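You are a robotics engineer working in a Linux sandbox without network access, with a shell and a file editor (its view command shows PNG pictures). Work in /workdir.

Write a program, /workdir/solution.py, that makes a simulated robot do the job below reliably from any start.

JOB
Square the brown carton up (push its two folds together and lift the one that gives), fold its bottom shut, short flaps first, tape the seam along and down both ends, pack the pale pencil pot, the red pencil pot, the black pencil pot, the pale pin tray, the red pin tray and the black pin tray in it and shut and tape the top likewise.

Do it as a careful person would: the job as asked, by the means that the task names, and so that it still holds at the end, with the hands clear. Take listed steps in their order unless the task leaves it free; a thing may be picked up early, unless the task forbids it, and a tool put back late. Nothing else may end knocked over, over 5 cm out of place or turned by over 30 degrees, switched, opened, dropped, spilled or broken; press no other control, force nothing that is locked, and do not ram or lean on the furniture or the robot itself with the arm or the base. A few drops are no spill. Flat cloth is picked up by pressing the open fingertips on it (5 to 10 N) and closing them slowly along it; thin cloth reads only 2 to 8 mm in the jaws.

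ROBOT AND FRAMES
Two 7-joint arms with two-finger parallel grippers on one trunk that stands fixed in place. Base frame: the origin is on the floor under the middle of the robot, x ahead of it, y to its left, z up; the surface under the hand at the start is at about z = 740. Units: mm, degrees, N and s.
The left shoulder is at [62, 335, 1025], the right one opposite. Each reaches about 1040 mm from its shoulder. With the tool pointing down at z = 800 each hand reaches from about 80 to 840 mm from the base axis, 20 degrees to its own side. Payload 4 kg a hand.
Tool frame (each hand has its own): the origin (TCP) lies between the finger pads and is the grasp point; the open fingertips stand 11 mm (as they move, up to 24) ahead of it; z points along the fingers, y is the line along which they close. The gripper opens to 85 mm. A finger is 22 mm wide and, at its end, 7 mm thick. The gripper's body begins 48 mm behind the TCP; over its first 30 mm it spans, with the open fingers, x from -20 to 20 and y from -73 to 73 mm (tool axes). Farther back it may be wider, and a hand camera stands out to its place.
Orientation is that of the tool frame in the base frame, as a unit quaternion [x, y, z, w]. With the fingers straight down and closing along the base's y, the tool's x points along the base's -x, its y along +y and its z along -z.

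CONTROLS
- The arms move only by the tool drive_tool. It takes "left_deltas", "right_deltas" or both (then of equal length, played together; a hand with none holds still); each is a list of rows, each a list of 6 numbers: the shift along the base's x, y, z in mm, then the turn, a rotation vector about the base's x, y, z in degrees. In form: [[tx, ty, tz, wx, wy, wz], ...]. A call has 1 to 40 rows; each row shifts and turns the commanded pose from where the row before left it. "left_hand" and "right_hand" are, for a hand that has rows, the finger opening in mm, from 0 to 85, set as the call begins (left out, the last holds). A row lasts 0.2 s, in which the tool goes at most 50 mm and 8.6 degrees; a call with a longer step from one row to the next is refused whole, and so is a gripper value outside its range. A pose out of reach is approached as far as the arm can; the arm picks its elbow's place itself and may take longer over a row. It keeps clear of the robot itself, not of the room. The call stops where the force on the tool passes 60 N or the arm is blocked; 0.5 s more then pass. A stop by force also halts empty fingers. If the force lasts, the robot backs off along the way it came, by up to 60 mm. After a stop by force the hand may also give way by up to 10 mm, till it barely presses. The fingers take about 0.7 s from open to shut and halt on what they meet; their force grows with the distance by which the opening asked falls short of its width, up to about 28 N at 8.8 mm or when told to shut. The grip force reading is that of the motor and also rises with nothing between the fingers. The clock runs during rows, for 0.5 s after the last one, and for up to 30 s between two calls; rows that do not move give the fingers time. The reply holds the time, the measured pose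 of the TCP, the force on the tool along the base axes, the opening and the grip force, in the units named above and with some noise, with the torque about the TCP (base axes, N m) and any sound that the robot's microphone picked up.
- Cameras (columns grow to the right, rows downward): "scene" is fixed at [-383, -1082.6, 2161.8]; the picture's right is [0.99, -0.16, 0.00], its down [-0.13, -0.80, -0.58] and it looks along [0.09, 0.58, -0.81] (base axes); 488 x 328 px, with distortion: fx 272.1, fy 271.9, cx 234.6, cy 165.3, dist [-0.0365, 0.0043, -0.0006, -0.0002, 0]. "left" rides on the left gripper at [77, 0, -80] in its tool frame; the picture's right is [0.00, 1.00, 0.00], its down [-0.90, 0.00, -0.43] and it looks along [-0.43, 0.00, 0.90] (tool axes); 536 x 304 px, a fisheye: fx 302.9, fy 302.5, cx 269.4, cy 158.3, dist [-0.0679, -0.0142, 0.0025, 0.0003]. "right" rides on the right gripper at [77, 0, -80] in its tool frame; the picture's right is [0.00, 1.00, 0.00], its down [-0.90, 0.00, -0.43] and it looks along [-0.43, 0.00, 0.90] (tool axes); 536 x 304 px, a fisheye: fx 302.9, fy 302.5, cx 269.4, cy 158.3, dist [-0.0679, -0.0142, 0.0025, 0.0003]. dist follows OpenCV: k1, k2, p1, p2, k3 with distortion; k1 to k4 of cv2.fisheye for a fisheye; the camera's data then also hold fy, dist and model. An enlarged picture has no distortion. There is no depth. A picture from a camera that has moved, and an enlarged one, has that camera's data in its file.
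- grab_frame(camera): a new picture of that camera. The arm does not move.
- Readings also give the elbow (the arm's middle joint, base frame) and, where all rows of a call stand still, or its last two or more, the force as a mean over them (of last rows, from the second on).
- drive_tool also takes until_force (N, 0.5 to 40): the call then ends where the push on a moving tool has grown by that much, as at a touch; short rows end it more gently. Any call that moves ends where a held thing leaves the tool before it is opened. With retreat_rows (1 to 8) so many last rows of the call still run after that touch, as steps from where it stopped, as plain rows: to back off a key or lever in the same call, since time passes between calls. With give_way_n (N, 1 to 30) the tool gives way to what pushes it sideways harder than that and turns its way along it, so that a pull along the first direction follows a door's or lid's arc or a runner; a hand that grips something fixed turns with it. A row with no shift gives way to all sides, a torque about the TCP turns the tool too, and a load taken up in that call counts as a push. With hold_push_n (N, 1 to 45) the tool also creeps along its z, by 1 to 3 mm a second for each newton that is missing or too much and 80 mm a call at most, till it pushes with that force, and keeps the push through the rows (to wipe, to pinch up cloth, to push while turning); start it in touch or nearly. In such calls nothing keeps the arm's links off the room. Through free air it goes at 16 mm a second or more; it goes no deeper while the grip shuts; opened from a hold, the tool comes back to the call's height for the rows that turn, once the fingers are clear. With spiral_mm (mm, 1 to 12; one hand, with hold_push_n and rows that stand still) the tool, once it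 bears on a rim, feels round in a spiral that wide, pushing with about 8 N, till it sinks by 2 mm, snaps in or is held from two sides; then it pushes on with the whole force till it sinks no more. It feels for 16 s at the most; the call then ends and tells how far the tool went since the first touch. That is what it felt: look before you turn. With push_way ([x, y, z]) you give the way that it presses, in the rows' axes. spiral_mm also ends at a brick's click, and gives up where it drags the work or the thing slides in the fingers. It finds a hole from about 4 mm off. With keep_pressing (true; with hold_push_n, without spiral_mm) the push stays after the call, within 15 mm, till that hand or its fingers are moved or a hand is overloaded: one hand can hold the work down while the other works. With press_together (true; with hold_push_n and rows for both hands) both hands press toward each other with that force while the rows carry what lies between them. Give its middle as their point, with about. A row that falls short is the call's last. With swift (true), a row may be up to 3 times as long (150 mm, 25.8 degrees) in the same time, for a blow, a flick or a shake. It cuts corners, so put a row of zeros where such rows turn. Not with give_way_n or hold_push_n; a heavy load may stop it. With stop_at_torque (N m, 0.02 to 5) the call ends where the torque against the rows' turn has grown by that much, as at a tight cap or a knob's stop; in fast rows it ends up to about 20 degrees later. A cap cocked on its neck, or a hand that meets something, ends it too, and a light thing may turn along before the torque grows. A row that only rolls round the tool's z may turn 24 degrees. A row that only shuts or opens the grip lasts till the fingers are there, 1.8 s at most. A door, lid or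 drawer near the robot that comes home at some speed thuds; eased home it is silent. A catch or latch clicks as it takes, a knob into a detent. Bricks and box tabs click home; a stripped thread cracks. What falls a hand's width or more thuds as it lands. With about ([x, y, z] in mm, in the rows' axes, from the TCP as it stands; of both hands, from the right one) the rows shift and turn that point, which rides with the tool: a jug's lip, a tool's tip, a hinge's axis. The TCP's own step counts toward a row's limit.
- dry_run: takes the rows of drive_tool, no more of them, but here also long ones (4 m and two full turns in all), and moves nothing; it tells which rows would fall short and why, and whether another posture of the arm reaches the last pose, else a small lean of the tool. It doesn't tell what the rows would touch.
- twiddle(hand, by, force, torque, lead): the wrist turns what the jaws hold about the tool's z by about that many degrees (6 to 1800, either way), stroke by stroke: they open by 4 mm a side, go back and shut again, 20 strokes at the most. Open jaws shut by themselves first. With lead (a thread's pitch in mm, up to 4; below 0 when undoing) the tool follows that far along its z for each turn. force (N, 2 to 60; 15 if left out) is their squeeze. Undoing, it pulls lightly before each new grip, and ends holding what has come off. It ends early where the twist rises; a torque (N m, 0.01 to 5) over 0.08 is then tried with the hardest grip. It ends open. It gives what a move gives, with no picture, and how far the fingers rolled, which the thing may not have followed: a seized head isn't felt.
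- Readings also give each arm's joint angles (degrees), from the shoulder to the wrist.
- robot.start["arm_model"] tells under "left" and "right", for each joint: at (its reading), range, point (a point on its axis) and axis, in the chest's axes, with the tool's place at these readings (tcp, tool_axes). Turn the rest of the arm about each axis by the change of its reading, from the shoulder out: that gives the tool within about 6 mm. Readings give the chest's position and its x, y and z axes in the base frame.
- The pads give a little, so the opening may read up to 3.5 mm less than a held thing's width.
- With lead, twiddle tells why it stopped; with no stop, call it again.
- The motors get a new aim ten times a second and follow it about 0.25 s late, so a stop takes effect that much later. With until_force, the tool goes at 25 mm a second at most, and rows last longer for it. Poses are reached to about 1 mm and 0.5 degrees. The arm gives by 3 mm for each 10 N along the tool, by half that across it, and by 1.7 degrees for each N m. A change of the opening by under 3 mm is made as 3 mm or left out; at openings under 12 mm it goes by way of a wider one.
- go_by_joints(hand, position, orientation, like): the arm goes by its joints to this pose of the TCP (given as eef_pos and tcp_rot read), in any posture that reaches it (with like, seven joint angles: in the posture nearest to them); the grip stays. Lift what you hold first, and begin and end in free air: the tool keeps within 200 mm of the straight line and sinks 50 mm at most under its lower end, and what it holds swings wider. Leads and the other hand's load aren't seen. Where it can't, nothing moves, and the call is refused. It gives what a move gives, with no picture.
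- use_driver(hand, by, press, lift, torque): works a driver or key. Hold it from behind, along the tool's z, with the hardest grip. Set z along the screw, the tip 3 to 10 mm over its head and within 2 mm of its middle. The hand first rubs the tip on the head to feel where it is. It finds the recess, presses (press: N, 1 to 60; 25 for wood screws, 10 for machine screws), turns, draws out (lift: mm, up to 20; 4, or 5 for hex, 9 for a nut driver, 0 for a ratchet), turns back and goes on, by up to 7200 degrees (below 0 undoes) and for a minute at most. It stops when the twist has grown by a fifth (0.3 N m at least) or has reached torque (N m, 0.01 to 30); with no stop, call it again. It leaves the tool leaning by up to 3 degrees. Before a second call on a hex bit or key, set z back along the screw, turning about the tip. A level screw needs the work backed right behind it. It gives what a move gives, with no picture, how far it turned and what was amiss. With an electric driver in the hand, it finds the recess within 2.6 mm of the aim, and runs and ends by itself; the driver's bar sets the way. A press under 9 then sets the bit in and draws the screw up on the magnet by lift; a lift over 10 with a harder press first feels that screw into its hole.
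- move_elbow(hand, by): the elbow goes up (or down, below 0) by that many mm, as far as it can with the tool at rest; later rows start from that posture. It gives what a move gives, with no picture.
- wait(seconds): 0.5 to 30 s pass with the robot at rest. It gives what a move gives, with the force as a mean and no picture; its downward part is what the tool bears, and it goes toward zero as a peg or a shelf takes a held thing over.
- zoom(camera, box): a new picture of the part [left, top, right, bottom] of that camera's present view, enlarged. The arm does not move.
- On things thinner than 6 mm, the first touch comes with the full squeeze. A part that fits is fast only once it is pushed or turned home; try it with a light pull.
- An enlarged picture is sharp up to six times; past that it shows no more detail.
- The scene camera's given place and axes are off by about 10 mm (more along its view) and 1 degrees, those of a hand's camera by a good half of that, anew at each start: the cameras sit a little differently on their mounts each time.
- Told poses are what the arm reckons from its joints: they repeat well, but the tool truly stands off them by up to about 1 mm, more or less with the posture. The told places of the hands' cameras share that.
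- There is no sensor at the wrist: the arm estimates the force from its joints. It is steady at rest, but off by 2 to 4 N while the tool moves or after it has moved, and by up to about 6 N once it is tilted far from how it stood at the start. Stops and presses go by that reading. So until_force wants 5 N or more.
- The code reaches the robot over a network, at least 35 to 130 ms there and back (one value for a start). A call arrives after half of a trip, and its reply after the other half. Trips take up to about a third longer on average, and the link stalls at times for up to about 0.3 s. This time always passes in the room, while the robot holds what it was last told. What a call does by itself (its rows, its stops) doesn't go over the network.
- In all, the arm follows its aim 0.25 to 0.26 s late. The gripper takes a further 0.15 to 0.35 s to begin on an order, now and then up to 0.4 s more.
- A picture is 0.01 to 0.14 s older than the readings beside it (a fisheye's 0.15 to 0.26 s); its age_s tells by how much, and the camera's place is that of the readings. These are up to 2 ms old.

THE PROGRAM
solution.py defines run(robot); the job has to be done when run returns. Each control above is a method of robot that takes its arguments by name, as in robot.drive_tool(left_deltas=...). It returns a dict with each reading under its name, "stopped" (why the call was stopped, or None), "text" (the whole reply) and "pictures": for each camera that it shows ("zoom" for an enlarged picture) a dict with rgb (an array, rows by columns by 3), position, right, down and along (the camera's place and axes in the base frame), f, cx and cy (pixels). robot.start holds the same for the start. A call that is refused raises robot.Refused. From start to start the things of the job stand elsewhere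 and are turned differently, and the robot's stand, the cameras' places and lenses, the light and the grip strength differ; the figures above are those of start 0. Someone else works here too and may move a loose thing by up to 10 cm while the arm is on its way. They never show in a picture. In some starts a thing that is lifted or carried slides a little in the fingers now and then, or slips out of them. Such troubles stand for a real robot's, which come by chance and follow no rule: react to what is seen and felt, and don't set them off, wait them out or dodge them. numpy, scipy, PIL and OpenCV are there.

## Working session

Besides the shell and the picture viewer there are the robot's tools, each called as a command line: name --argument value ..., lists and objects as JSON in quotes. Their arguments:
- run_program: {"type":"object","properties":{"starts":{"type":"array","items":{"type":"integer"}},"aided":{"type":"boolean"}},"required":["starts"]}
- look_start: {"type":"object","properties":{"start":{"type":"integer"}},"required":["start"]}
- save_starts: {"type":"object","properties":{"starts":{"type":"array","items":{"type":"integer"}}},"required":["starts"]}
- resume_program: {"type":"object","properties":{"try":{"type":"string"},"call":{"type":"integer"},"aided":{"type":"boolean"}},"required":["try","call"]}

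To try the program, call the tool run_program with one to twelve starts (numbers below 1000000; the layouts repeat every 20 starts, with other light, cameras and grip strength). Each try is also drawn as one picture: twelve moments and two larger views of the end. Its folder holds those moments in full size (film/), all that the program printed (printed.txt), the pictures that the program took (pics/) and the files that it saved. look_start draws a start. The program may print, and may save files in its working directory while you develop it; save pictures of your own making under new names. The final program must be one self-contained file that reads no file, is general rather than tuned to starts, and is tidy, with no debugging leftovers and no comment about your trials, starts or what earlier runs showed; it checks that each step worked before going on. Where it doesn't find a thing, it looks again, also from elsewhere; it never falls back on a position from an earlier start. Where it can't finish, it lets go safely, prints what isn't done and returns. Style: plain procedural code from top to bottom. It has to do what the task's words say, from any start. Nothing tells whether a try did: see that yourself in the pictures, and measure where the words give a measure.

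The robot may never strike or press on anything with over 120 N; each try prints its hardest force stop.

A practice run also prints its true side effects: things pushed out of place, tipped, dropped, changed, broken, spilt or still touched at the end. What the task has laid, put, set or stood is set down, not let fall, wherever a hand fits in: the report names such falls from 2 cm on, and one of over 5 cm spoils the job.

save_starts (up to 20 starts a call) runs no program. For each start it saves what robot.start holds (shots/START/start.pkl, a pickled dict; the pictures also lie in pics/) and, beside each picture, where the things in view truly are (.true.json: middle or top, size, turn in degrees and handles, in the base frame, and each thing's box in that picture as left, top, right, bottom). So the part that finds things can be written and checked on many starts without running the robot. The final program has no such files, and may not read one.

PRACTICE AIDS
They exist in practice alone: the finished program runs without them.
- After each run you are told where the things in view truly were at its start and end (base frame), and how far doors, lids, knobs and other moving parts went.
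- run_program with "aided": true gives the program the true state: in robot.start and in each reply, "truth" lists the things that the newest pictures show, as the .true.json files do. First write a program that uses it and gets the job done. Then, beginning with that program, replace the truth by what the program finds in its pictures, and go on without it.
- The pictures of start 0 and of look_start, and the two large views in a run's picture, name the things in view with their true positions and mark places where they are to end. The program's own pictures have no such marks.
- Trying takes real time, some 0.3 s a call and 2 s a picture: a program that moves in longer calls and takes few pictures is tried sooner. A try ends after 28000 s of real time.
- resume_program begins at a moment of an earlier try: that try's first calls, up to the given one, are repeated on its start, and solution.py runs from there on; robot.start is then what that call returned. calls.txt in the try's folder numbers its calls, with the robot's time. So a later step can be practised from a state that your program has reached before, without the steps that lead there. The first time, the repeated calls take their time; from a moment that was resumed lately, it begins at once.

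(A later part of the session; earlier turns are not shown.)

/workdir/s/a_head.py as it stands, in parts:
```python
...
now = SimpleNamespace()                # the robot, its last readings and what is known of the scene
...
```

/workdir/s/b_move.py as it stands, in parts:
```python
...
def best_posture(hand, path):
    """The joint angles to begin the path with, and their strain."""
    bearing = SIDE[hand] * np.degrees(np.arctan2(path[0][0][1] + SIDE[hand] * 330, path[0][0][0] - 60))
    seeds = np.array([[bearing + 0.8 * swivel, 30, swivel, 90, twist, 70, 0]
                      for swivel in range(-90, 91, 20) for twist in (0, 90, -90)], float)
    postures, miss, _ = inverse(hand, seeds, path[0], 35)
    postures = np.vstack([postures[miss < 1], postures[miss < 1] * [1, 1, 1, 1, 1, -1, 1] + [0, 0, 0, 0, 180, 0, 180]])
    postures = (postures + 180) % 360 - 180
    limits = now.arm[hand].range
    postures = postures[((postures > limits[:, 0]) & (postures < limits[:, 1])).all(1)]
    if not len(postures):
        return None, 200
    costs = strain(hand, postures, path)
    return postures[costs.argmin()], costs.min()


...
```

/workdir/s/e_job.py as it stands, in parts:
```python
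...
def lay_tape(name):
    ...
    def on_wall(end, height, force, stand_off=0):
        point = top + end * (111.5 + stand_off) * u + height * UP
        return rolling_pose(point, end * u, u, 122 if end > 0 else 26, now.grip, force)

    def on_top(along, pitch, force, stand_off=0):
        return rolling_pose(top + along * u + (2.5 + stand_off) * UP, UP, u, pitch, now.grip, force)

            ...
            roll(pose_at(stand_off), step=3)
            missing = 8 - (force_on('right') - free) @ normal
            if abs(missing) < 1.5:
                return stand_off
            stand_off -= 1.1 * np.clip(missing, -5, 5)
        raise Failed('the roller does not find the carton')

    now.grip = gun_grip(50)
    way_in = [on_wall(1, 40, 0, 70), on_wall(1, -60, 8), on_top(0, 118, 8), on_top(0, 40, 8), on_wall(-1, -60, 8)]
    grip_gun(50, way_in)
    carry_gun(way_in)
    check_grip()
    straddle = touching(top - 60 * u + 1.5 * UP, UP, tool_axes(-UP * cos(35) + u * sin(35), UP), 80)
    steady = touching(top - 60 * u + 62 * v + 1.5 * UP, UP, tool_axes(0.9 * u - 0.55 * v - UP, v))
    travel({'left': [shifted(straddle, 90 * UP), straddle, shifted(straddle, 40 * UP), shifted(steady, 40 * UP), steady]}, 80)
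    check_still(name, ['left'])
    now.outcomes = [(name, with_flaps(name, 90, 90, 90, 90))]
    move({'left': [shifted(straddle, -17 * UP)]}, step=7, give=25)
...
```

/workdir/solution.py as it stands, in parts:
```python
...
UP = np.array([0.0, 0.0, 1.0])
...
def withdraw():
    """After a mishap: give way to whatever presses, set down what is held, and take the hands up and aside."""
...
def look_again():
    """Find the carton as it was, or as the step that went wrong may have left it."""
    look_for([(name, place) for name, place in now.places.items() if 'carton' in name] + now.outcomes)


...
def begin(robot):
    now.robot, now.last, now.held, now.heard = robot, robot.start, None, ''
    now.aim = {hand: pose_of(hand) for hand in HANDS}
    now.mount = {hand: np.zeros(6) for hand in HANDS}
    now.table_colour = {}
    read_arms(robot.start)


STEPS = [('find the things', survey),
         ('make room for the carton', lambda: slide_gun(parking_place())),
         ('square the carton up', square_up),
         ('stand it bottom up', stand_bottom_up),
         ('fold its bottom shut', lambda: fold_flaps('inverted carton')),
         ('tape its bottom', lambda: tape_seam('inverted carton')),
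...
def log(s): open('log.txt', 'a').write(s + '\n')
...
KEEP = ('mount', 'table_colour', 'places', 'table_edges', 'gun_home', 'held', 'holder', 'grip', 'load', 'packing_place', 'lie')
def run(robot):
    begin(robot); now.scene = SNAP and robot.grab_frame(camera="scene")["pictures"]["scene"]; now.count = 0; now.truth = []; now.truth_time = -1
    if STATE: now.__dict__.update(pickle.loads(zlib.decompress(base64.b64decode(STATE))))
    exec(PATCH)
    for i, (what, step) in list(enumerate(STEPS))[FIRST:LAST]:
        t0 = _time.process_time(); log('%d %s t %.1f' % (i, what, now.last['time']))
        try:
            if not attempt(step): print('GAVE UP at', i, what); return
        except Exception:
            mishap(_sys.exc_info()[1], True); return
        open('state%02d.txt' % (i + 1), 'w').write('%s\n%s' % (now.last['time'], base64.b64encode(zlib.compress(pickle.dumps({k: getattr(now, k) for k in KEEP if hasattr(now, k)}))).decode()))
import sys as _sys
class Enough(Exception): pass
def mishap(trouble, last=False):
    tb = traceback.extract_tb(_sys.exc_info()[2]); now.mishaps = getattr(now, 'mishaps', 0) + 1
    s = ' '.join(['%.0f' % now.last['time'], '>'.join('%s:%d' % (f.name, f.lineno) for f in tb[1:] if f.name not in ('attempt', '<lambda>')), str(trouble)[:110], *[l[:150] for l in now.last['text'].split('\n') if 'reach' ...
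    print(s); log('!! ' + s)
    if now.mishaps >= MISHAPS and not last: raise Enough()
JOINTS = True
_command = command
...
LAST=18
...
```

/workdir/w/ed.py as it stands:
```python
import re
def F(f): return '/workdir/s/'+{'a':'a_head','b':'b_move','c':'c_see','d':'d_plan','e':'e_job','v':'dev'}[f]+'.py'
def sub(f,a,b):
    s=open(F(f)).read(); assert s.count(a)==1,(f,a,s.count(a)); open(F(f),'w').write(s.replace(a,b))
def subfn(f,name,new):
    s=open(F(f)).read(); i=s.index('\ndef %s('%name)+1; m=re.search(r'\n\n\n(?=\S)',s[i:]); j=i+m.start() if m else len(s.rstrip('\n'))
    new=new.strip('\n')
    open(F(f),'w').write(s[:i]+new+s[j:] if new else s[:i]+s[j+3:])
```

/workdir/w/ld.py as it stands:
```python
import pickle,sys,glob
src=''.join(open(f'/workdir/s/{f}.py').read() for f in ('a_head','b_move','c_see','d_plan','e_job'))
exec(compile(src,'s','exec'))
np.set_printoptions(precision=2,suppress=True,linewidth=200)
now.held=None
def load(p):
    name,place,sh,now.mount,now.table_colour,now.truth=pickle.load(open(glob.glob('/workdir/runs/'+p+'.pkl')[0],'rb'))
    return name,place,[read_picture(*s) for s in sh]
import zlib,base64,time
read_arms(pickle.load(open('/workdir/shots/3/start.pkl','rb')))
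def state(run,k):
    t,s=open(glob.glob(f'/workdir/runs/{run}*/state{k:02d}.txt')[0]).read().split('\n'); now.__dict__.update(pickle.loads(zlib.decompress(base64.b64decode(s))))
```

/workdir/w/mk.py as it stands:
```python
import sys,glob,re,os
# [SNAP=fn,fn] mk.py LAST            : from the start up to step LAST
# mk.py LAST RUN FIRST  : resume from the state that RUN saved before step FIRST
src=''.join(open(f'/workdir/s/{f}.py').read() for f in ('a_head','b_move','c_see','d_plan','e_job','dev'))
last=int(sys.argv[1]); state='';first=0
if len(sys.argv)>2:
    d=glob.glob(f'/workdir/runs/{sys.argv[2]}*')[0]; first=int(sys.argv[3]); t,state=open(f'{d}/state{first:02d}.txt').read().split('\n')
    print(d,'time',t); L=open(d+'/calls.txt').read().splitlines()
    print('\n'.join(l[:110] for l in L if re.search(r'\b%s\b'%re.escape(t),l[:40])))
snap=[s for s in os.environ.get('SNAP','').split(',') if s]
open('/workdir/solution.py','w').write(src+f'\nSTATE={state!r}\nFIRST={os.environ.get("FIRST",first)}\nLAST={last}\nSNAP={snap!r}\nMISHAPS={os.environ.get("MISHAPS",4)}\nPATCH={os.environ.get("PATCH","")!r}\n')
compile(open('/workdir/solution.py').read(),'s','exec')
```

```bash
cd /workdir/w; cp -r ../s ../s_bak3; cat > e1.py <<'E'
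from ed import *
sub('b','''    postures = np.vstack([postures[miss < 1], postures[miss < 1] * [1, 1, 1, 1, 1, -1, 1] + [0, 0, 0, 0, 180, 0, 180]])
    postures = (postures + 180) % 360 - 180
    limits = now.arm[hand].range
    postures = postures[((postures > limits[:, 0]) & (postures < limits[:, 1])).all(1)]
    if not len(postures):
        return None, 200
''','''    postures, limits = postures[miss < 1], now.arm[hand].range
    for joint in (1, 5):               # the shoulder and the wrist can each bend the other way
        flipped = postures.copy()
        flipped[:, joint] *= -1
        flipped[:, [joint - 1, joint + 1]] += 180
        postures = (np.vstack([postures, flipped]) + 180) % 360 - 180
    postures = postures[((postures > limits[:, 0]) & (postures < limits[:, 1])).all(1)]
    if not len(postures):
        return None, 200
    postures = postures[np.unique((postures / 12).round(), axis=0, return_index=True)[1]]
''')
sub('e','''    way_in = [on_wall(1, 40, 0, 70), on_wall(1, -60, 8), on_top(0, 118, 8), on_top(0, 40, 8), on_wall(-1, -60, 8)]
''','''    way_in = [on_wall(1, 40, 0, 70), on_wall(1, -60, 8), *[on_top(0, pitch, 8) for pitch in (118, 92, 66, 40)],
              on_top(-101, 32, 8), on_wall(-1, -60, 8)]
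''')
E
python3 e1.py; time python3 p1.py 0 1 2 3 4 5 6 7 8 9 10 13 16 18
```

```text
0 park [40.  0.  0.] drag [0. 0. 0.] inv [ 420. -340.  -80.] 0 [0. 1.] up [ 420. -340.  -80.] 0 [1. 1. 2. 1.] room 98 176 R1 R1 R2 R0 R0 R1  t [ 1.  0.  9. 15.  2.]
1 park [  0. -40.   0.] drag [0. 0. 0.] inv [ 460. -340.  -80.] 0 [0. 1.] up [ 460. -340.  -80.] 0 [1. 2. 1. 1.] room 61 130 R1 R2 R1 R0 R2 R1  t [ 1.  0.  7. 17.  2.]
2 park [  0. -40.   0.] drag [0. 0. 0.] inv [ 420. -340.  -80.] 0 [0. 1.] up [ 420. -340.  -80.] 0 [1. 1. 3. 1.] room 78 182 R1 R1 R0 R0 R1 L1R1  t [ 0.  0.  5. 13.  4.]
3 park [  0. -40.   0.] drag [0. 0. 0.] inv [ 420. -340.  -80.] 0 [1. 1.] up [ 420. -300.  -70.] 1 [1. 2. 2. 1.] room 72 74 L0R1 R1 R2 R0 R3 R1  t [ 0.  0.  5. 14.  4.]
4 park [  0. -40.  15.] drag [ 15. -15.  10.] inv [ 460. -280.  -70.] 0 [6. 2.] up [ 360. -340.  -90.] 2 [1. 0. 1. 1.] room 81 49 R4 L0R1 L0R1 R3 R3 R3  t [ 1.  3.  7. 19.  4.]
5 park [  0. -80.  15.] drag [30.  0.  0.] inv [ 420. -320.  -80.] 0 [2. 2.] up [ 420. -260.  -70.] 2 [1. 1. 2. 1.] room 72 19 L0R1 L0R1 R5 R2 R1 L0R1  t [ 1.  1.  7. 19.  6.]
6 park [0. 0. 0.] drag [0. 0. 0.] inv [ 420. -380.  -90.] 1 [0. 9.] up [ 440. -360.  -90.] 1 [1. 1. 1. 1.] room 52 52 L0R1 L0R1 R2 R1 R2 L2R0  t [ 0.  0. 10. 22.  6.]
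7 park [0. 0. 0.] drag [0. 0. 0.] inv [ 420. -340.  -80.] 0 [7. 1.] up [ 460. -280.  -70.] 0 [1. 2. 1. 2.] room 73 113 R5 L0R0 R1 R1 R3 L1R0  t [ 0.  0.  6. 15.  4.]
8 park [0. 0. 0.] drag [0. 0. 0.] inv [ 420. -340.  -80.] 0 [1. 1.] up [ 400. -340.  -80.] 0 [1. 1. 1. 1.] room 89 154 R3 R1 R1 R2 R1 R1  t [ 0.  0. 11. 15.  3.]
9 park [   0. -160.    0.] drag [ 30. -30.   0.] inv [ 460. -280.  -70.] 0 [2. 2.] up [ 440. -220.  -70.] 3 [1. 1. 3. 1.] room 114 16 L2 R2 L1R1 R1 R2 L0R1  t [ 1.  2.  8. 12.  4.]
10 park [ 40. -40.   0.] drag [  0. -30.   0.] inv [ 420. -340.  -80.] 0 [1. 1.] up [ 440. -320.  -80.] 0 [1. 1. 1. 2.] room 87 46 R2 R3 L0R0 L1R0 L1R0 R1  t [ 1.  1.  7. 14.  3.]
13 park [   0. -160.   30.] drag [  0. -30.  10.] inv [ 460. -280.  -70.] 0 [7. 2.] up [ 480. -200.  -70.] 4 [1. 1. 2. 1.] room 95 8 R3 L0R1 L0R1 R1 R1 L1R0  t [ 2.  3.  7. 17.  4.]
16 park [  0. -40.   0.] drag [0. 0. 0.] inv [ 420. -340.  -80.] 0 [0. 1.] up [ 460. -280.  -70.] 0 [1. 2. 1. 1.] room 81 96 R1 R2 R1 R1 R4 R1  t [ 0.  0.  7. 19.  4.]
18 park [0. 0. 0.] drag [0. 0. 0.] inv [ 440. -340.  -80.] 0 [1. 1.] up [ 440. -340.  -80.] 0 [1. 1. 2. 1.] room 87 138 R1 R0 R1 R2 R0 R1  t [ 0.  0. 11. 17.  2.]
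real	6m48.911s
user	6m47.719s
sys	0m1.214s
```

```bash
cd /workdir/w; cat > e1.py <<'E'
from ed import *
subfn('e','attempt','''
def attempt(what, step):
    """Do a step, over again where it goes wrong. Returns whether it is done."""
    now.outcomes = []
    for count in range(5):
        try:
            if count:
                withdraw()
                look_again()
            step()
            return True
        except (Failed, now.robot.Refused) as trouble:
            print(f'Trouble while trying to {what}: {trouble}')
    return False
''')
s=open(F('e')).read()
s+='''

def run(robot):
    begin(robot)
    for done, (what, step) in enumerate(STEPS):
        if not attempt(what, step):
            print('Not done:', '; '.join(what for what, _ in STEPS[done:]))
            break
    with suppress(Failed, robot.Refused):
        withdraw()
'''
open(F('e'),'w').write(s)
sub('v',"if not attempt(step): print('GAVE UP at', i, what); return","if not attempt(what, step): _print('GAVE UP at', i, what); return")
sub('v',"    print(s); log('!! ' + s)","    _print(s); log('!! ' + s)")
sub('v',"JOINTS = True","_print = print\ndef print(*a): mishap(_sys.exc_info()[1])\nJOINTS = True")
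sub('v',"import sys as _sys","    if LAST > 17: withdraw(); _print('DONE', now.last['time'])\nimport sys as _sys")
E
python3 e1.py; cat > fin.py <<'E'
import re
src=''.join(open(f'/workdir/s/{f}.py').read() for f in ('a_head','b_move','c_see','d_plan','e_job'))
src=re.sub(r'^ *report\(.*\n','',src,flags=re.M)
compile(src,'s','exec'); open('/workdir/solution.py','w').write(src); print(len(src.splitlines()),'lines')
E
cd ..; MISHAPS=6 python3 w/mk.py 18
```

```text
(no output)
```

run_program --starts '[11,12]' --aided true

```text
start 11: the program ran to its end; ended at 405 s after 160 calls; force stops 0; side effects: none; picture: runs/068_start11/film.png
truly, at the start (base frame, mm): brown carton middle [414.0, -228.0, 742.0], turned -99.0 degrees; pale pencil pot middle [227.0, 113.0, 775.0], turned 98.0 degrees; brown carton inside top [372.0, -221.0, 823.0], turned -99.0 degrees; red pencil pot middle [459.0, 10.0, 775.0], turned 152.0 degrees; black pencil pot middle [535.0, 145.0, 775.0], turned 62.0 degrees; pale pin tray middle [418.0, 167.0, 757.0], turned 126.0 degrees; red pin tray middle [247.0, -26.0, 757.0], turned -104.0 degrees; black pin tray middle [574.0, -9.0, 757.0], turned -3.0 degrees; brown carton left top flap middle [503.0, -213.0, 748.0], turned to 0.0 degrees (shut 90.0, open 0.0); brown carton front top flap middle [501.0, -243.0, 742.0], turned to 0.0 degrees (shut 90.0, open 0.0); brown carton left wall middle [419.0, -199.0, 748.0], turned to 2.0 degrees (shut 90.0, open 0.0); brown carton back top flap middle [475.0, -401.0, 751.0], turned to 0.0 degrees (shut 90.0, open 0.0); brown carton back wall middle [388.0, -386.0, 751.0], turned to 178.0 degrees (shut 90.0, open 0.0); leaflet middle [707.0, -335.0, 873.0], turned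 -90.0 degrees; brown carton left bottom flap middle [335.0, -185.0, 748.0], turned to 0.0 degrees (shut 90.0, open 0.0); brown carton front bottom flap middle [326.0, -214.0, 742.0], turned to 0.0 degrees (shut 90.0, open 0.0)
truly, at the end (base frame, mm): brown carton middle [335.0, -346.0, 869.0], turned -83.0 degrees; pale pencil pot middle [227.0, 113.0, 775.0], turned 98.0 degrees; brown carton inside top [416.0, -335.0, 911.0], turned -83.0 degrees; red pencil pot middle [459.0, 10.0, 775.0], turned 152.0 degrees; black pencil pot middle [535.0, 145.0, 775.0], turned 62.0 degrees; pale pin tray middle [418.0, 167.0, 757.0], turned 126.0 degrees; red pin tray middle [247.0, -26.0, 757.0], turned -104.0 degrees; black pin tray middle [574.0, -9.0, 757.0], turned -3.0 degrees; brown carton left bottom flap middle [406.0, -267.0, 914.0], turned to 88.3 degrees (shut 90.0, open 0.0); brown carton front bottom flap middle [367.0, -342.0, 942.0], turned to 52.1 degrees (shut 90.0, open 0.0); brown carton left wall middle [402.0, -226.0, 869.0], turned to 88.6 degrees (shut 90.0, open 0.0); brown carton back bottom flap middle [468.0, -332.0, 945.0], turned to 46.4 degrees (shut 90.0, open 0.0); brown carton right bottom flap middle [426.0, -408.0, 915.0], turned to 88.0 degrees (shut 90.0, open 0.0); brown carton right wall middle [430.0, -448.0, 869.0], turned to 88.6 degrees (shut 90.0, open 0.0); brown carton back wall middle [498.0, -329.0, 869.0], turned to 91.4 degrees (shut 90.0, open 0.0); brown carton left top flap middle [402.0, -226.0, 784.0], turned to 0.0 degrees (shut 90.0, open 0.0)
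truly, parts that move: brown carton left top flap turns from 90 (shut) to 0 (open) degrees: 0 at the start, 0 to 0 on the way, 0 at the end; brown carton front top flap turns from 90 (shut) to 0 (open) degrees: 0 at the start, 0 to 1.6 on the way, 0.8 at the end; brown carton left wall turns from 90 (shut) to 0 (open) degrees: 2 at the start, 2 to 133.9 on the way, 88.6 at the end; brown carton back top flap turns from 90 (shut) to 0 (open) degrees: 0 at the start, -0.1 to 1.1 on the way, -0.1 at the end; brown carton back wall turns from 90 (shut) to 0 (open) degrees: 178 at the start, 46.1 to 178 on the way, 91.4 at the end; brown carton left bottom flap turns from 90 (shut) to 0 (open) degrees: 0 at the start, 0 to 94.5 on the way, 88.3 at the end; brown carton front bottom flap turns from 90 (shut) to 0 (open) degrees: 0 at the start, 0 to 90.4 on the way, 52.1 at the end; brown carton back bottom flap turns from 90 (shut) to 0 (open) degrees: 0 at the start, -2.5 to 90.3 on the way, 46.4 at the end
243 tape_seam:1380>lay_tape:1343>carry_gun:1130>travel:322>move:263>check_hold:235 the tape gun has slipped out of the fingers heard: thud
307 tape_seam:1380>lay_tape:1342>grip_gun:1065>come_near:1029>travel:335>travel:330>move:278 the right hand did not get where it should right hand out of reach, approached as far as the arm can: row 2 (row 2: joint 5, 6 at its end (1 is at the shoulder); short by 12.0 mm and 8.0 degree
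347 tape_seam:1380>lay_tape:1342>grip_gun:1065>come_near:1029>travel:335>travel:330>move:278 the right hand did not get where it should right hand out of reach, approached as far as the arm can: row 1 (row 1: joint 6 at its end (1 is at the shoulder); short by 14.0 mm and 6.0 degrees)
376 tape_seam:1380>lay_tape:1342>grip_gun:1065>come_near:1029>travel:335>travel:330>move:278 the right hand did not get where it should right hand out of reach, approached as far as the arm can: row 1 (row 1: joint 6 at its end (1 is at the shoulder); short by 15.0 mm and 6.0 degrees)
405 tape_seam:1380>lay_tape:1342>grip_gun:1065>come_near:1029>travel:335>travel:330>move:278 the right hand did not get where it should right hand out of reach, approached as far as the arm can: row 1 (row 1: joint 6 at its end (1 is at the shoulder); short by 16.0 mm and 7.0 degrees)
GAVE UP at 5 tape its bottom

start 12: the program ran to its end; ended at 518 s after 224 calls; force stops 0; side effects: tape gun is still touched; picture: runs/068_start12/film.png
truly, at the start (base frame, mm): brown carton middle [423.0, -205.0, 742.0], turned -90.0 degrees; pale pencil pot middle [300.0, 170.0, 775.0], turned -51.0 degrees; brown carton inside top [381.0, -205.0, 823.0], turned -90.0 degrees; red pencil pot middle [420.0, 203.0, 775.0], turned -122.0 degrees; black pencil pot middle [630.0, 108.0, 775.0], turned 86.0 degrees; pale pin tray middle [282.0, 19.0, 757.0], turned -173.0 degrees; red pin tray middle [406.0, -4.0, 757.0], turned 29.0 degrees; black pin tray middle [638.0, 0.0, 757.0], turned -55.0 degrees; brown carton back wall middle [423.0, -365.0, 751.0], turned to 178.0 degrees (shut 90.0, open 0.0); brown carton back top flap middle [512.0, -365.0, 751.0], turned to 0.0 degrees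 (shut 90.0, open 0.0); brown carton left wall middle [423.0, -175.0, 748.0], turned to 2.0 degrees (shut 90.0, open 0.0); brown carton front top flap middle [512.0, -205.0, 742.0], turned to 0.0 degrees (shut 90.0, open 0.0); brown carton left top flap middle [508.0, -175.0, 748.0], turned to 0.0 degrees (shut 90.0, open 0.0); brown carton back bottom flap middle [334.0, -365.0, 751.0], turned to 0.0 degrees (shut 90.0, open 0.0); brown carton front bottom flap middle [334.0, -205.0, 742.0], turned to 0.0 degrees (shut 90.0, open 0.0); brown carton left bottom flap middle [338.0, -175.0, 748.0], turned to 0.0 degrees (shut 90.0, open 0.0)
truly, at the end (base frame, mm): brown carton middle [338.0, -345.0, 869.0], turned -83.0 degrees; pale pencil pot middle [300.0, 170.0, 775.0], turned -51.0 degrees; brown carton inside top [419.0, -335.0, 911.0], turned -83.0 degrees; red pencil pot middle [420.0, 203.0, 775.0], turned -122.0 degrees; black pencil pot middle [630.0, 108.0, 775.0], turned 86.0 degrees; pale pin tray middle [282.0, 19.0, 757.0], turned -173.0 degrees; red pin tray middle [406.0, -4.0, 757.0], turned 29.0 degrees; black pin tray middle [638.0, 0.0, 757.0], turned -55.0 degrees; red tape gun middle [437.0, -679.0, 1189.0], turned 4.0 degrees; peen hammer middle [328.0, 612.0, 788.0], turned -90.0 degrees; paper label middle [546.0, 620.0, 816.0], turned -90.0 degrees; brown carton right bottom flap middle [428.0, -405.0, 913.0], turned to 89.9 degrees (shut 90.0, open 0.0); brown carton right wall middle [433.0, -446.0, 869.0], turned to 89.8 degrees (shut 90.0, open 0.0); label feeder middle [599.0, 620.0, 777.0], turned -90.0 degrees
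truly, parts that move: brown carton back wall turns from 90 (shut) to 0 (open) degrees: 178 at the start, 45 to 178 on the way, 90.2 at the end; brown carton back top flap turns from 90 (shut) to 0 (open) degrees: 0 at the start, -0.4 to 2.9 on the way, 2.9 at the end; brown carton left wall turns from 90 (shut) to 0 (open) degrees: 2 at the start, 2 to 135 on the way, 89.8 at the end; brown carton front top flap turns from 90 (shut) to 0 (open) degrees: 0 at the start, -0.1 to 2 on the way, -0.1 at the end; brown carton left top flap turns from 90 (shut) to 0 (open) degrees: 0 at the start, 0 to 0 on the way, 0 at the end; brown carton back bottom flap turns from 90 (shut) to 0 (open) degrees: 0 at the start, -2.2 to 90.3 on the way, 90.2 at the end; brown carton front bottom flap turns from 90 (shut) to 0 (open) degrees: 0 at the start, 0 to 90.4 on the way, 90.2 at the end; brown carton left bottom flap turns from 90 (shut) to 0 (open) degrees: 0 at the start, 0 to 93.5 on the way, 89.9 at the end
251 tape_seam:1380>lay_tape:1343>carry_gun:1130>travel:322>move:263>check_hold:235 the tape gun has slipped out of the fingers
417 tape_seam:1380>lay_tape:1371>roll:1323>move:278 the right hand did not get where it should right hand out of reach, approached as far as the arm can: row 11 (row 11: the arm would meet the other arm; short by 8.0 mm and 0.0 degrees)
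451 withdraw:1443>put_gun_down:1135>carry_gun:1130>travel:335>travel:330>move:278 the right hand did not get where it should right hand out of reach, approached as far as the arm can: row 18 (row 18: joint 6, 7 at its end (1 is at the shoulder); short by 3.0 mm and 6.0 degre
485 withdraw:1443>put_gun_down:1135>carry_gun:1130>travel:335>travel:330>move:278 the right hand did not get where it should right hand out of reach, approached as far as the arm can: row 18 (row 18: joint 6, 7 at its end (1 is at the shoulder); short by 2.0 mm and 6.0 degre
518 withdraw:1443>put_gun_down:1135>carry_gun:1130>travel:335>travel:330>move:278 the right hand did not get where it should right hand out of reach, approached as far as the arm can: row 18 (row 18: joint 6, 7 at its end (1 is at the shoulder); short by 5.0 mm and 7.0 degre
GAVE UP at 5 tape its bottom
```

run_program --starts '[14,15]' --aided true

```text
start 14: the program ran to its end; ended at 459 s after 221 calls; force stops 0; side effects: tape gun is still touched; picture: runs/069_start14/film.png
truly, at the start (base frame, mm): brown carton middle [365.0, -180.0, 742.0], turned -98.0 degrees; pale pencil pot middle [258.0, 233.0, 775.0], turned 136.0 degrees; brown carton inside top [324.0, -173.0, 823.0], turned -98.0 degrees; red pencil pot middle [450.0, 117.0, 775.0], turned -104.0 degrees; black pencil pot middle [346.0, 183.0, 775.0], turned -20.0 degrees; pale pin tray middle [253.0, 109.0, 757.0], turned 95.0 degrees; red pin tray middle [434.0, 5.0, 757.0], turned -104.0 degrees; black pin tray middle [455.0, 245.0, 757.0], turned 73.0 degrees; brown carton left top flap middle [454.0, -162.0, 748.0], turned to 0.0 degrees (shut 90.0, open 0.0); brown carton left wall middle [370.0, -150.0, 748.0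], turned to 2.0 degrees (shut 90.0, open 0.0); brown carton front top flap middle [453.0, -193.0, 742.0], turned to 0.0 degrees (shut 90.0, open 0.0); leaflet middle [653.0, -150.0, 873.0], turned -87.0 degrees; brown carton left bottom flap middle [286.0, -137.0, 748.0], turned to 0.0 degrees (shut 90.0, open 0.0); brown carton back top flap middle [430.0, -351.0, 751.0], turned to 0.0 degrees (shut 90.0, open 0.0); brown carton front bottom flap middle [277.0, -166.0, 742.0], turned to 0.0 degrees (shut 90.0, open 0.0); brown carton back wall middle [342.0, -338.0, 751.0], turned to 178.0 degrees (shut 90.0, open 0.0)
truly, at the end (base frame, mm): brown carton middle [338.0, -347.0, 869.0], turned -82.0 degrees; pale pencil pot middle [258.0, 233.0, 775.0], turned 136.0 degrees; brown carton inside top [419.0, -335.0, 911.0], turned -82.0 degrees; red pencil pot middle [450.0, 117.0, 775.0], turned -104.0 degrees; black pencil pot middle [346.0, 183.0, 775.0], turned -20.0 degrees; pale pin tray middle [253.0, 109.0, 757.0], turned 95.0 degrees; red pin tray middle [434.0, 5.0, 757.0], turned -104.0 degrees; black pin tray middle [455.0, 245.0, 757.0], turned 73.0 degrees; red tape gun middle [487.0, -586.0, 1199.0], turned 17.0 degrees; paper label middle [496.0, 670.0, 816.0], turned -90.0 degrees; peen hammer middle [278.0, 662.0, 788.0], turned -90.0 degrees; brown carton right bottom flap middle [431.0, -408.0, 913.0], turned to 89.9 degrees (shut 90.0, open 0.0); brown carton right wall middle [435.0, -448.0, 869.0], turned to 88.3 degrees (shut 90.0, open 0.0); label feeder middle [549.0, 670.0, 777.0], turned -90.0 degrees; brown carton back bottom flap middle [460.0, -334.0, 917.0], turned to 90.2 degrees (shut 90.0, open 0.0); brown carton front bottom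 flap middle [378.0, -341.0, 917.0], turned to 90.2 degrees (shut 90.0, open 0.0)
truly, parts that move: brown carton left top flap turns from 90 (shut) to 0 (open) degrees: 0 at the start, 0 to 0 on the way, 0 at the end; brown carton left wall turns from 90 (shut) to 0 (open) degrees: 2 at the start, 2 to 134 on the way, 88.3 at the end; brown carton front top flap turns from 90 (shut) to 0 (open) degrees: 0 at the start, 0 to 1.8 on the way, 0.6 at the end; brown carton left bottom flap turns from 90 (shut) to 0 (open) degrees: 0 at the start, 0 to 94 on the way, 89.9 at the end; brown carton back top flap turns from 90 (shut) to 0 (open) degrees: 0 at the start, -0.4 to 2.6 on the way, 1.4 at the end; brown carton front bottom flap turns from 90 (shut) to 0 (open) degrees: 0 at the start, 0 to 90.4 on the way, 90.2 at the end; brown carton back wall turns from 90 (shut) to 0 (open) degrees: 178 at the start, 46 to 178 on the way, 91.7 at the end; brown carton back bottom flap turns from 90 (shut) to 0 (open) degrees: 0 at the start, -3.5 to 90.3 on the way, 90.2 at the end
324 tape_seam:1380>lay_tape:1376>put_gun_down:1135>carry_gun:1130>travel:335>travel:330>move:278 the right hand did not get where it should right hand out of reach, approached as far as the arm can: row 18 (row 18: joint 6, 7 at its end (1 is at the shoulder); short by 2.0 mm and 4.0 degre
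360 withdraw:1443>put_gun_down:1135>carry_gun:1130>travel:335>travel:330>move:278 the right hand did not get where it should right hand out of reach, approached as far as the arm can: row 18 (row 18: joint 6, 7 at its end (1 is at the shoulder); short by 2.0 mm and 4.0 degre
393 withdraw:1443>put_gun_down:1135>carry_gun:1130>travel:335>travel:330>move:278 the right hand did not get where it should right hand out of reach, approached as far as the arm can: row 18 (row 18: joint 6, 7 at its end (1 is at the shoulder); short by 3.0 mm and 4.0 degre
426 withdraw:1443>put_gun_down:1135>carry_gun:1130>travel:335>travel:330>move:278 the right hand did not get where it should right hand out of reach, approached as far as the arm can: row 18 (row 18: joint 6, 7 at its end (1 is at the shoulder); short by 2.0 mm and 4.0 degre
459 withdraw:1443>put_gun_down:1135>carry_gun:1130>travel:335>travel:330>move:278 the right hand did not get where it should right hand out of reach, approached as far as the arm can: row 18 (row 18: joint 6, 7 at its end (1 is at the shoulder); short by 3.0 mm and 4.0 degre
GAVE UP at 5 tape its bottom

start 15: the program ran to its end; ended at 1633 s after 627 calls; force stops 0; side effects: carton front top is still touched; tape gun is still touched; picture: runs/069_start15/film.png
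truly, at the start (base frame, mm): brown carton middle [377.0, -258.0, 742.0], turned -64.0 degrees; pale pencil pot middle [299.0, 229.0, 775.0], turned 35.0 degrees; brown carton inside top [340.0, -277.0, 823.0], turned -64.0 degrees; red pencil pot middle [503.0, -16.0, 775.0], turned -103.0 degrees; black pencil pot middle [388.0, 210.0, 775.0], turned -118.0 degrees; pale pin tray middle [377.0, -39.0, 757.0], turned 48.0 degrees; red pin tray middle [580.0, 202.0, 757.0], turned -65.0 degrees; black pin tray middle [360.0, 101.0, 757.0], turned 144.0 degrees; brown carton left top flap middle [440.0, -194.0, 748.0], turned to 0.0 degrees (shut 90.0, open 0.0); brown carton left wall middle [364.0, -231.0, 748.0], turned to 2.0 degrees (shut 90.0, open 0.0); brown carton front top flap middle [457.0, -219.0, 742.0], turned to 0.0 degrees (shut 90.0, open 0.0); brown carton left bottom flap middle [288.0, -269.0, 748.0], turned to 0.0 degrees (shut 90.0, open 0.0); brown carton front bottom flap middle [298.0, -298.0, 742.0], turned to 0.0 degrees (shut 90.0, open 0.0); brown carton back top flap middle [528.0, -363.0, 751.0], turned to 0.0 degrees (shut 90.0, open 0.0); brown carton back wall middle [448.0, -402.0, 751.0], turned to 178.0 degrees (shut 90.0, open 0.0); leaflet middle [737.0, -213.0, 873.0], turned -82.0 degrees
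truly, at the end (base frame, mm): brown carton middle [517.0, -311.0, 790.0], turned -71.0 degrees; black pin tray middle [430.0, -411.0, 764.0], turned 19.0 degrees; brown carton left top flap middle [417.0, -272.0, 834.0], turned to 90.0 degrees (shut 90.0, open 0.0); red tape gun middle [344.0, -69.0, 900.0], turned -73.0 degrees; brown carton front top flap middle [479.0, -325.0, 838.0], turned to 90.3 degrees (shut 90.0, open 0.0); brown carton left wall middle [403.0, -234.0, 790.0], turned to 89.1 degrees (shut 90.0, open 0.0); brown carton left bottom flap middle [417.0, -272.0, 745.0], turned to 89.7 degrees (shut 90.0, open 0.0); brown carton back top flap middle [402.0, -354.0, 838.0], turned to 90.0 degrees (shut 90.0, open 0.0); brown carton right top flap middle [463.0, -407.0, 834.0], turned to 90.0 degrees (shut 90.0, open 0.0); brown carton back bottom flap middle [401.0, -354.0, 742.0], turned to 90.0 degrees (shut 90.0, open 0.0); brown carton back wall middle [363.0, -368.0, 790.0], turned to 90.9 degrees (shut 90.0, open 0.0); brown carton right wall middle [477.0, -445.0, 790.0], turned to 89.1 degrees (shut 90.0, open 0.0); leaflet middle [737.0, -213.0, 873.0], turned -82.0 degrees
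truly, parts that move: brown carton left top flap turns from 90 (shut) to 0 (open) degrees: 0 at the start, 0 to 94.2 on the way, 90 at the end; brown carton left wall turns from 90 (shut) to 0 (open) degrees: 2 at the start, 2 to 134.2 on the way, 89.1 at the end; brown carton front top flap turns from 90 (shut) to 0 (open) degrees: 0 at the start, -37.1 to 90.3 on the way, 90.3 at the end; brown carton left bottom flap turns from 90 (shut) to 0 (open) degrees: 0 at the start, 0 to 94.2 on the way, 89.7 at the end; brown carton front bottom flap turns from 90 (shut) to 0 (open) degrees: 0 at the start, 0 to 90.4 on the way, 90 at the end; brown carton back top flap turns from 90 (shut) to 0 (open) degrees: 0 at the start, -39.4 to 90.5 on the way, 90 at the end; brown carton back wall turns from 90 (shut) to 0 (open) degrees: 178 at the start, 45.8 to 178 on the way, 90.9 at the end; brown carton back bottom flap turns from 90 (shut) to 0 (open) degrees: 0 at the start, -3 to 90.3 on the way, 90 at the end
1026 tape_seam:1380>lay_tape:1369>press:1332>roll:1323>move:278 the right hand did not get where it should
1170 tape_seam:1380>lay_tape:1369>press:1332>roll:1323>move:278 the right hand did not get where it should
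1317 tape_seam:1380>lay_tape:1368>roll:1323>move:278 the right hand did not get where it should
1476 tape_seam:1380>lay_tape:1371>roll:1323>move:278 the right hand did not get where it should right hand out of reach, approached as far as the arm can: row 9 (row 9: the arm would meet the robot's body; short by 5.0 mm and 0.0 degrees)
1633 tape_seam:1380>lay_tape:1371>roll:1323>move:278 the right hand did not get where it should right hand out of reach, approached as far as the arm can: row 10 (row 10: the arm would meet the robot's body; short by 8.0 mm and 0.0 degrees)
GAVE UP at 15 tape its top
```

```bash
cd /workdir; for d in $(ls -d runs/* | tail -4); do echo $d; stat -c '%y %n' $d/state01.txt $d/log.txt | cut -c12-19,36-; done
```

```text
runs/068_start11
21:14:47 runs/068_start11/state01.txt
21:21:31 runs/068_start11/log.txt
runs/068_start12
21:14:48 runs/068_start12/state01.txt
21:25:24 runs/068_start12/log.txt
runs/069_start14
21:27:51 runs/069_start14/state01.txt
21:38:10 runs/069_start14/log.txt
runs/069_start15
21:27:45 runs/069_start15/state01.txt
21:57:50 runs/069_start15/log.txt
```

```bash
cd /workdir; for r in 068_start11 068_start12; do sed -n '/^5 tape/,$p' runs/$r/log.txt | cut -c1-200 | head -32; done; cat w/tr.sh; RUN=068_start11 w/tr.sh 228 310 j | cut -c1-230
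```

```text
5 tape its bottom t 215.3
  232 tape gun [ 392.3 -669.9   10.7] 0.93 err [0.3 1.1 0.7]
  235 tape gun [ 393.3 -670.3   11.2] 0.79 err [1.3 0.7 1.2]
  240 height  860.00 F [0.1 2.4 0.1] [-2.8 -1.   0.1]
!! 243 tape_seam:1380>lay_tape:1343>carry_gun:1130>travel:322>move:263>check_hold:235 the tape gun has slipped out of the fingers heard: thud
  276 inverted carton [ 417 -336  -83    1   88   88   51   46    0    0    3    1] 0.99 err [1.1 0.6 0. ] lb=88 rb=88 fb=52 bb=46 rt=-0 lw=89
  294 tape gun [ 441.  -775.2   19. ] 0.34 err [-37.   17.8 -66. ]
  300 tape gun [ 479.1 -791.2   85.6] 0.93 
!! 307 tape_seam:1380>lay_tape:1342>grip_gun:1065>come_near:1029>travel:335>travel:330>move:278 the right hand did not get where it should right hand out of reach, approached as far as the arm can: ro
  340 inverted carton [ 417 -336  -83    1   88   88   51   45    0    0    3    1] 0.97 err [1.  0.7 0. ] lb=88 rb=88 fb=52 bb=46 lt=0 lw=89
!! 347 tape_seam:1380>lay_tape:1342>grip_gun:1065>come_near:1029>travel:335>travel:330>move:278 the right hand did not get where it should right hand out of reach, approached as far as the arm can: ro
  370 inverted carton [ 417 -336  -83    1   88   88   51   45    0    0    3    1] 0.99 err [1.  0.6 0. ] rb=88 lb=88 fb=52 bb=46 rt=-0 lw=89
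!! 376 tape_seam:1380>lay_tape:1342>grip_gun:1065>come_near:1029>travel:335>travel:330>move:278 the right hand did not get where it should right hand out of reach, approached as far as the arm can: ro
  398 inverted carton [ 417 -336  -83    1   88   88   50   45    0    0    3    0] 0.98 err [1.1 0.6 0. ] lb=88 rb=88 fb=52 bb=46 lt=0 lw=89
!! 405 tape_seam:1380>lay_tape:1342>grip_gun:1065>come_near:1029>travel:335>travel:330>move:278 the right hand did not get where it should right hand out of reach, approached as far as the arm can: ro
5 tape its bottom t 226.4
  242 tape gun [ 441.5 -658.5   11.4] 0.95 err [-3.5  1.5  1.4]
  244 tape gun [ 442.2 -658.7   11.9] 0.83 err [-2.8  1.3  1.9]
  249 height  860.00 F [-3.1  0.5 -0.5] [-2.2  1.8  1.1]
!! 251 tape_seam:1380>lay_tape:1343>carry_gun:1130>travel:322>move:263>check_hold:235 the tape gun has slipped out of the fingers
  301 inverted carton [ 414 -333  -84    0   88   88   49   45    1    1    3    1] 0.96 err [-2.3  0.4  0. ] lb=88 rb=87 fb=52 bb=46 lt=0 lw=90
  324 tape gun [ 435.2 -673.    10.5] 0.92 err [-2.8  2.   0.5]
  332 tape gun [ 434.6 -673.1   10.6] 0.92 err [-3.4  1.9  0.6]
  334 tape gun [ 435.5 -673.6   11.1] 0.85 err [-2.5  1.4  1.1]
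  340 height  860.00 F [-2.   0.5  0.4] [-2.3 -0.5  4.8]
  353 grip [ 0.5 -0.2  0.8  0.4  0.1 -0.5] 1.00 true centre [ 0.5 -1.6 -1.8] handle [ 0.4 -0.2 -2. ]
  357 inverted carton [ 415 -334  -84    0   88   88   51   45    1    1    3    1] 1.00 err [-1.5 -0.3  0. ] lb=88 fb=52 bb=46 rb=87 lt=0 lw=90
  365 roll  0.00 F [-4.7  1.  16.6] [-1.1 -0.2 -2.5]
  367 roll  0.00 F [-4.3  1.8 17. ] [ 0.3 -9.9 -4.5]
  369 roll  0.00 F [-4.4  1.8 16.9] [-0.1 -7.7 -5.3]
  372 roll  2.00 F [-4.4  4.  18. ] [-1.5 -7.7 -5.8]
  376 roll  1.00 F [-4.6  2.6 16.5] [-1.4  2.2 -3.4]
  378 roll  0.00 F [-4.7  2.3 16.4] [-2.   4.2  4.5]
  383 roll  3.00 F [-4.3  2.2 16.3] [-0.9 -1.3  4.2]
  396 roll  1.00 F [-5.2  2.2 17. ] [-3.2 -0.1  3.2]
  397 grip [-0.5 -0.1 -0.4 -0.4  0.3 -0.5] 1.00 true centre [ 1.1 -2.9 -0.2] handle [ 0.5 -1.  -0.9]
  404 roll  3.00 F [-4.9  1.8 17. ] [-0.7 -3.8  6.5]
  409 roll  0.00 F [-5.   1.8 17.1] [-2.2 -2.1 -3.3]
  411 roll  1.00 F [-1.4 -3.7 15.5] [-2.7  6.  -4.2]
  414 roll  1.00 F [-1.8 -3.8 15.6] [-1.8  7.3 -3.8]
!! 417 tape_seam:1380>lay_tape:1371>roll:1323>move:278 the right hand did not get where it should right hand out of reach, approached as far as the arm can: row 11 (row 11: the arm would meet the othe
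  429 height  1200.00 F [-2.4 -0.9 -1.1] [-1.3 -0.2 -5. ]
!! 451 withdraw:1443>put_gun_down:1135>carry_gun:1130>travel:335>travel:330>move:278 the right hand did not get where it should right hand out of reach, approached as far as the arm can: row 18 (row 1
  458 height  860.00 F [-0.8 -1.9  0.3] [-1.3  0.9 -1.4]
!! 485 withdraw:1443>put_gun_down:1135>carry_gun:1130>travel:335>travel:330>move:278 the right hand did not get where it should right hand out of reach, approached as far as the arm can: row 18 (row 1
  492 height  860.00 F [-1.6  0.  -1.1] [-2.2  0.2 -4.8]
!! 518 withdraw:1443>put_gun_down:1135>carry_gun:1130>travel:335>travel:330>move:278 the right hand did not get where it should right hand out of reach, approached as far as the arm can: row 18 (row 1
#!/bin/bash
# tr.sh from to [j|f|jf]
f=$(ls -d /workdir/runs/* | tail -1); [ -n "$RUN" ] && f=$(ls -d /workdir/runs/$RUN*)
awk -v a=${1:-0} -v b=${2:-99999} '$1>=a && $1<=b' $f/trace.txt | { [[ $3 == *j* ]] && cat || sed 's/ J\[[^]]*\] E\[[^]]*\]//g'; } | { [[ $3 == *f* ]] && cat || sed -E 's/[a-z][bt]=[-0-9]+ ?//g'; } | sed 's/\[ /[/g' | cut -c1-260
230.3 change_posture:3 R[287 -706 1090] F[-2 0 -1] g85 J[40 -58 79 98 -163 -62 -125] E[-201 -566 1256] |lw=89 [335 -346 869] y-83 t90
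232.5 come_near:4 R[286 -705 853] F[-1 -1 -1] g45 J[44 -80 98 114 -137 -42 -124] E[-230 -624 1107] |lw=89 [335 -346 869] y-83 t90
234.6 grip_gun:7 R[346 -696 811] F[-2 0 -1] g45 J[53 -80 106 115 -131 -30 -129] E[-179 -668 1104] |lw=89 [335 -346 869] y-83 t90
237.7 grip_gun:10 R[347 -697 772] F[-2 0 1] g45 J[54 -84 110 114 -128 -28 -127] E[-173 -677 1078] |lw=89 [335 -346 869] y-83 t90
240.2 take:3 R[348 -697 773] F[-3 -1 0] g22 J[54 -84 110 114 -128 -28 -127] E[-173 -677 1078] |lw=89 [335 -346 869] y-83 t90
243.1 carry_gun:14 L[329 -191 1105] F[0 2 0] g85 J[59 19 -23 86 42 55 -114] E[136 215 1422] R[347 -696 1202] F[-2 1 -1] g0 J[52 -54 67 83 -158 -73 -141] E[-137 -601 1279] |lw=89 [335 -346 869] y-83 t90 heard: thud STOP stopped in 
244.7 withdraw:7 L[329 -192 1146] F[-1 2 -2] g85 J[58 18 -24 79 39 61 -109] E[133 222 1425] |lw=89 [335 -346 869] y-83 t90
245.6 withdraw:8 L[329 -192 1145] F[-1 2 -2] g85 J[59 18 -24 79 39 61 -109] E[133 221 1425] |lw=89 [335 -346 869] y-83 t90
247.2 withdraw:7 R[348 -696 1242] F[-2 -1 -2] g0 J[54 -51 66 76 -159 -78 -141] E[-121 -596 1296] |lw=89 [335 -346 869] y-83 t90
248.2 withdraw:8 R[347 -696 1241] F[-2 -1 -2] g0 J[54 -51 66 76 -160 -78 -141] E[-122 -596 1295] |lw=89 [335 -346 869] y-83 t90
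249.0 stand_by:4 R[347 -696 1241] F[-2 -1 -2] g0 J[54 -51 66 76 -160 -78 -141] E[-122 -596 1295] |lw=89 [335 -346 869] y-83 t90
251.4 stand_by:4 R[341 -700 1100] F[0 0 1] g0 J[86 -38 100 72 -142 -98 -157] E[53 -584 1361] |lw=89 [335 -346 869] y-83 t90
252.1 stand_by:4 L[329 -192 1145] F[-1 2 -2] g85 J[59 18 -24 79 39 61 -109] E[133 221 1425] |lw=89 [335 -346 869] y-83 t90
257.3 stand_by:4 L[341 701 1101] F[-1 1 -1] g85 J[-17 29 64 72 -26 94 75] E[256 398 1391] |[335 -346 869] y-83 t90
258.1 shoot_from:2 L[341 701 1101] F[-1 1 0] g85 J[-17 29 64 72 -26 94 75] E[256 398 1391] R[340 -700 1100] F[0 -1 -1] g0 J[86 -38 100 72 -142 -98 -157] E[53 -583 1361] |[335 -346 869] y-83 t90
270.2 change_posture:3 R[375 -504 1106] F[-1 -1 -1] g0 J[-57 10 2 96 -35 89 65] E[95 -393 1439] |[335 -346 869] y-83 t90
275.4 shoot_from:2 L[335 -186 1107] F[-1 2 0] g85 J[58 18 -21 87 38 52 -108] E[133 225 1426] R[374 -505 1106] F[-1 0 -3] g85 J[-57 10 2 96 -35 89 66] E[95 -395 1439] |lw=89 [335 -346 869] y-83 t90
276.3 shoot_from:5 L[335 -185 1107] F[-1 2 0] g85 J[58 18 -21 87 38 52 -108] E[132 226 1426] R[374 -505 1106] F[-1 0 -3] g85 J[-57 10 2 96 -35 89 66] E[96 -395 1439] |lw=89 [335 -346 869] y-83 t90
277.8 come_near:4 R[374 -505 1106] F[-1 0 -3] g85 J[-57 10 2 96 -35 89 66] E[95 -395 1439] |lw=89 [335 -346 869] y-83 t90
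291.7 change_posture:3 R[288 -709 1090] F[-2 0 -2] g85 J[42 -59 78 97 -162 -64 -126] E[-199 -575 1249] |lw=89 [335 -346 869] y-83 t90
293.9 come_near:4 R[287 -708 852] F[-1 0 -1] g45 J[44 -81 97 113 -136 -43 -124] E[-230 -626 1098] |lw=89 [335 -346 869] y-83 t90
296.9 shoot_from:2 R[288 -708 1090] F[-1 1 -3] g45 J[42 -62 74 98 -156 -65 -131] E[-205 -587 1227] |lw=89 [335 -346 869] y-83 t90
299.2 shoot_from:2 R[330 -831 1107] F[-1 0 -2] g85 J[89 -61 104 25 -155 -117 -139] E[67 -695 1235] |lw=89 [335 -346 869] y-83 t90
300.2 shoot_from:5 R[330 -831 1107] F[-1 0 -2] g85 J[89 -61 104 25 -155 -117 -139] E[67 -695 1235] |lw=89 [335 -346 869] y-83 t90
303.3 come_near:4 R[330 -831 1107] F[-1 0 -2] g85 J[89 -61 104 25 -155 -117 -139] E[67 -695 1235] |lw=89 [335 -346 869] y-83 t90
304.8 come_near:4 R[338 -804 1102] F[-1 -2 -2] g45 J[90 -59 120 28 -173 -117 -122] E[74 -687 1248] |lw=89 [335 -346 869] y-83 t90
305.6 come_near:4 R[338 -804 1102] F[-1 -2 -2] g45 J[90 -59 120 28 -173 -117 -122] E[74 -687 1248] |lw=89 [335 -346 869] y-83 t90
306.6 come_near:4 R[342 -789 1100] F[0 0 -2] g45 J[89 -59 117 31 -172 -117 -117] E[70 -689 1245] |lw=89 [335 -346 869] y-83 t90
308.2 withdraw:7 L[335 -185 1147] F[-1 1 0] g85 J[57 17 -22 81 36 58 -103] E[130 232 1428] |lw=89 [335 -346 869] y-83 t90
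309.2 withdraw:8 L[335 -184 1147] F[-1 2 0] g85 J[57 17 -22 81 36 58 -103] E[130 232 1428] |lw=89 [335 -346 869] y-83 t90
```

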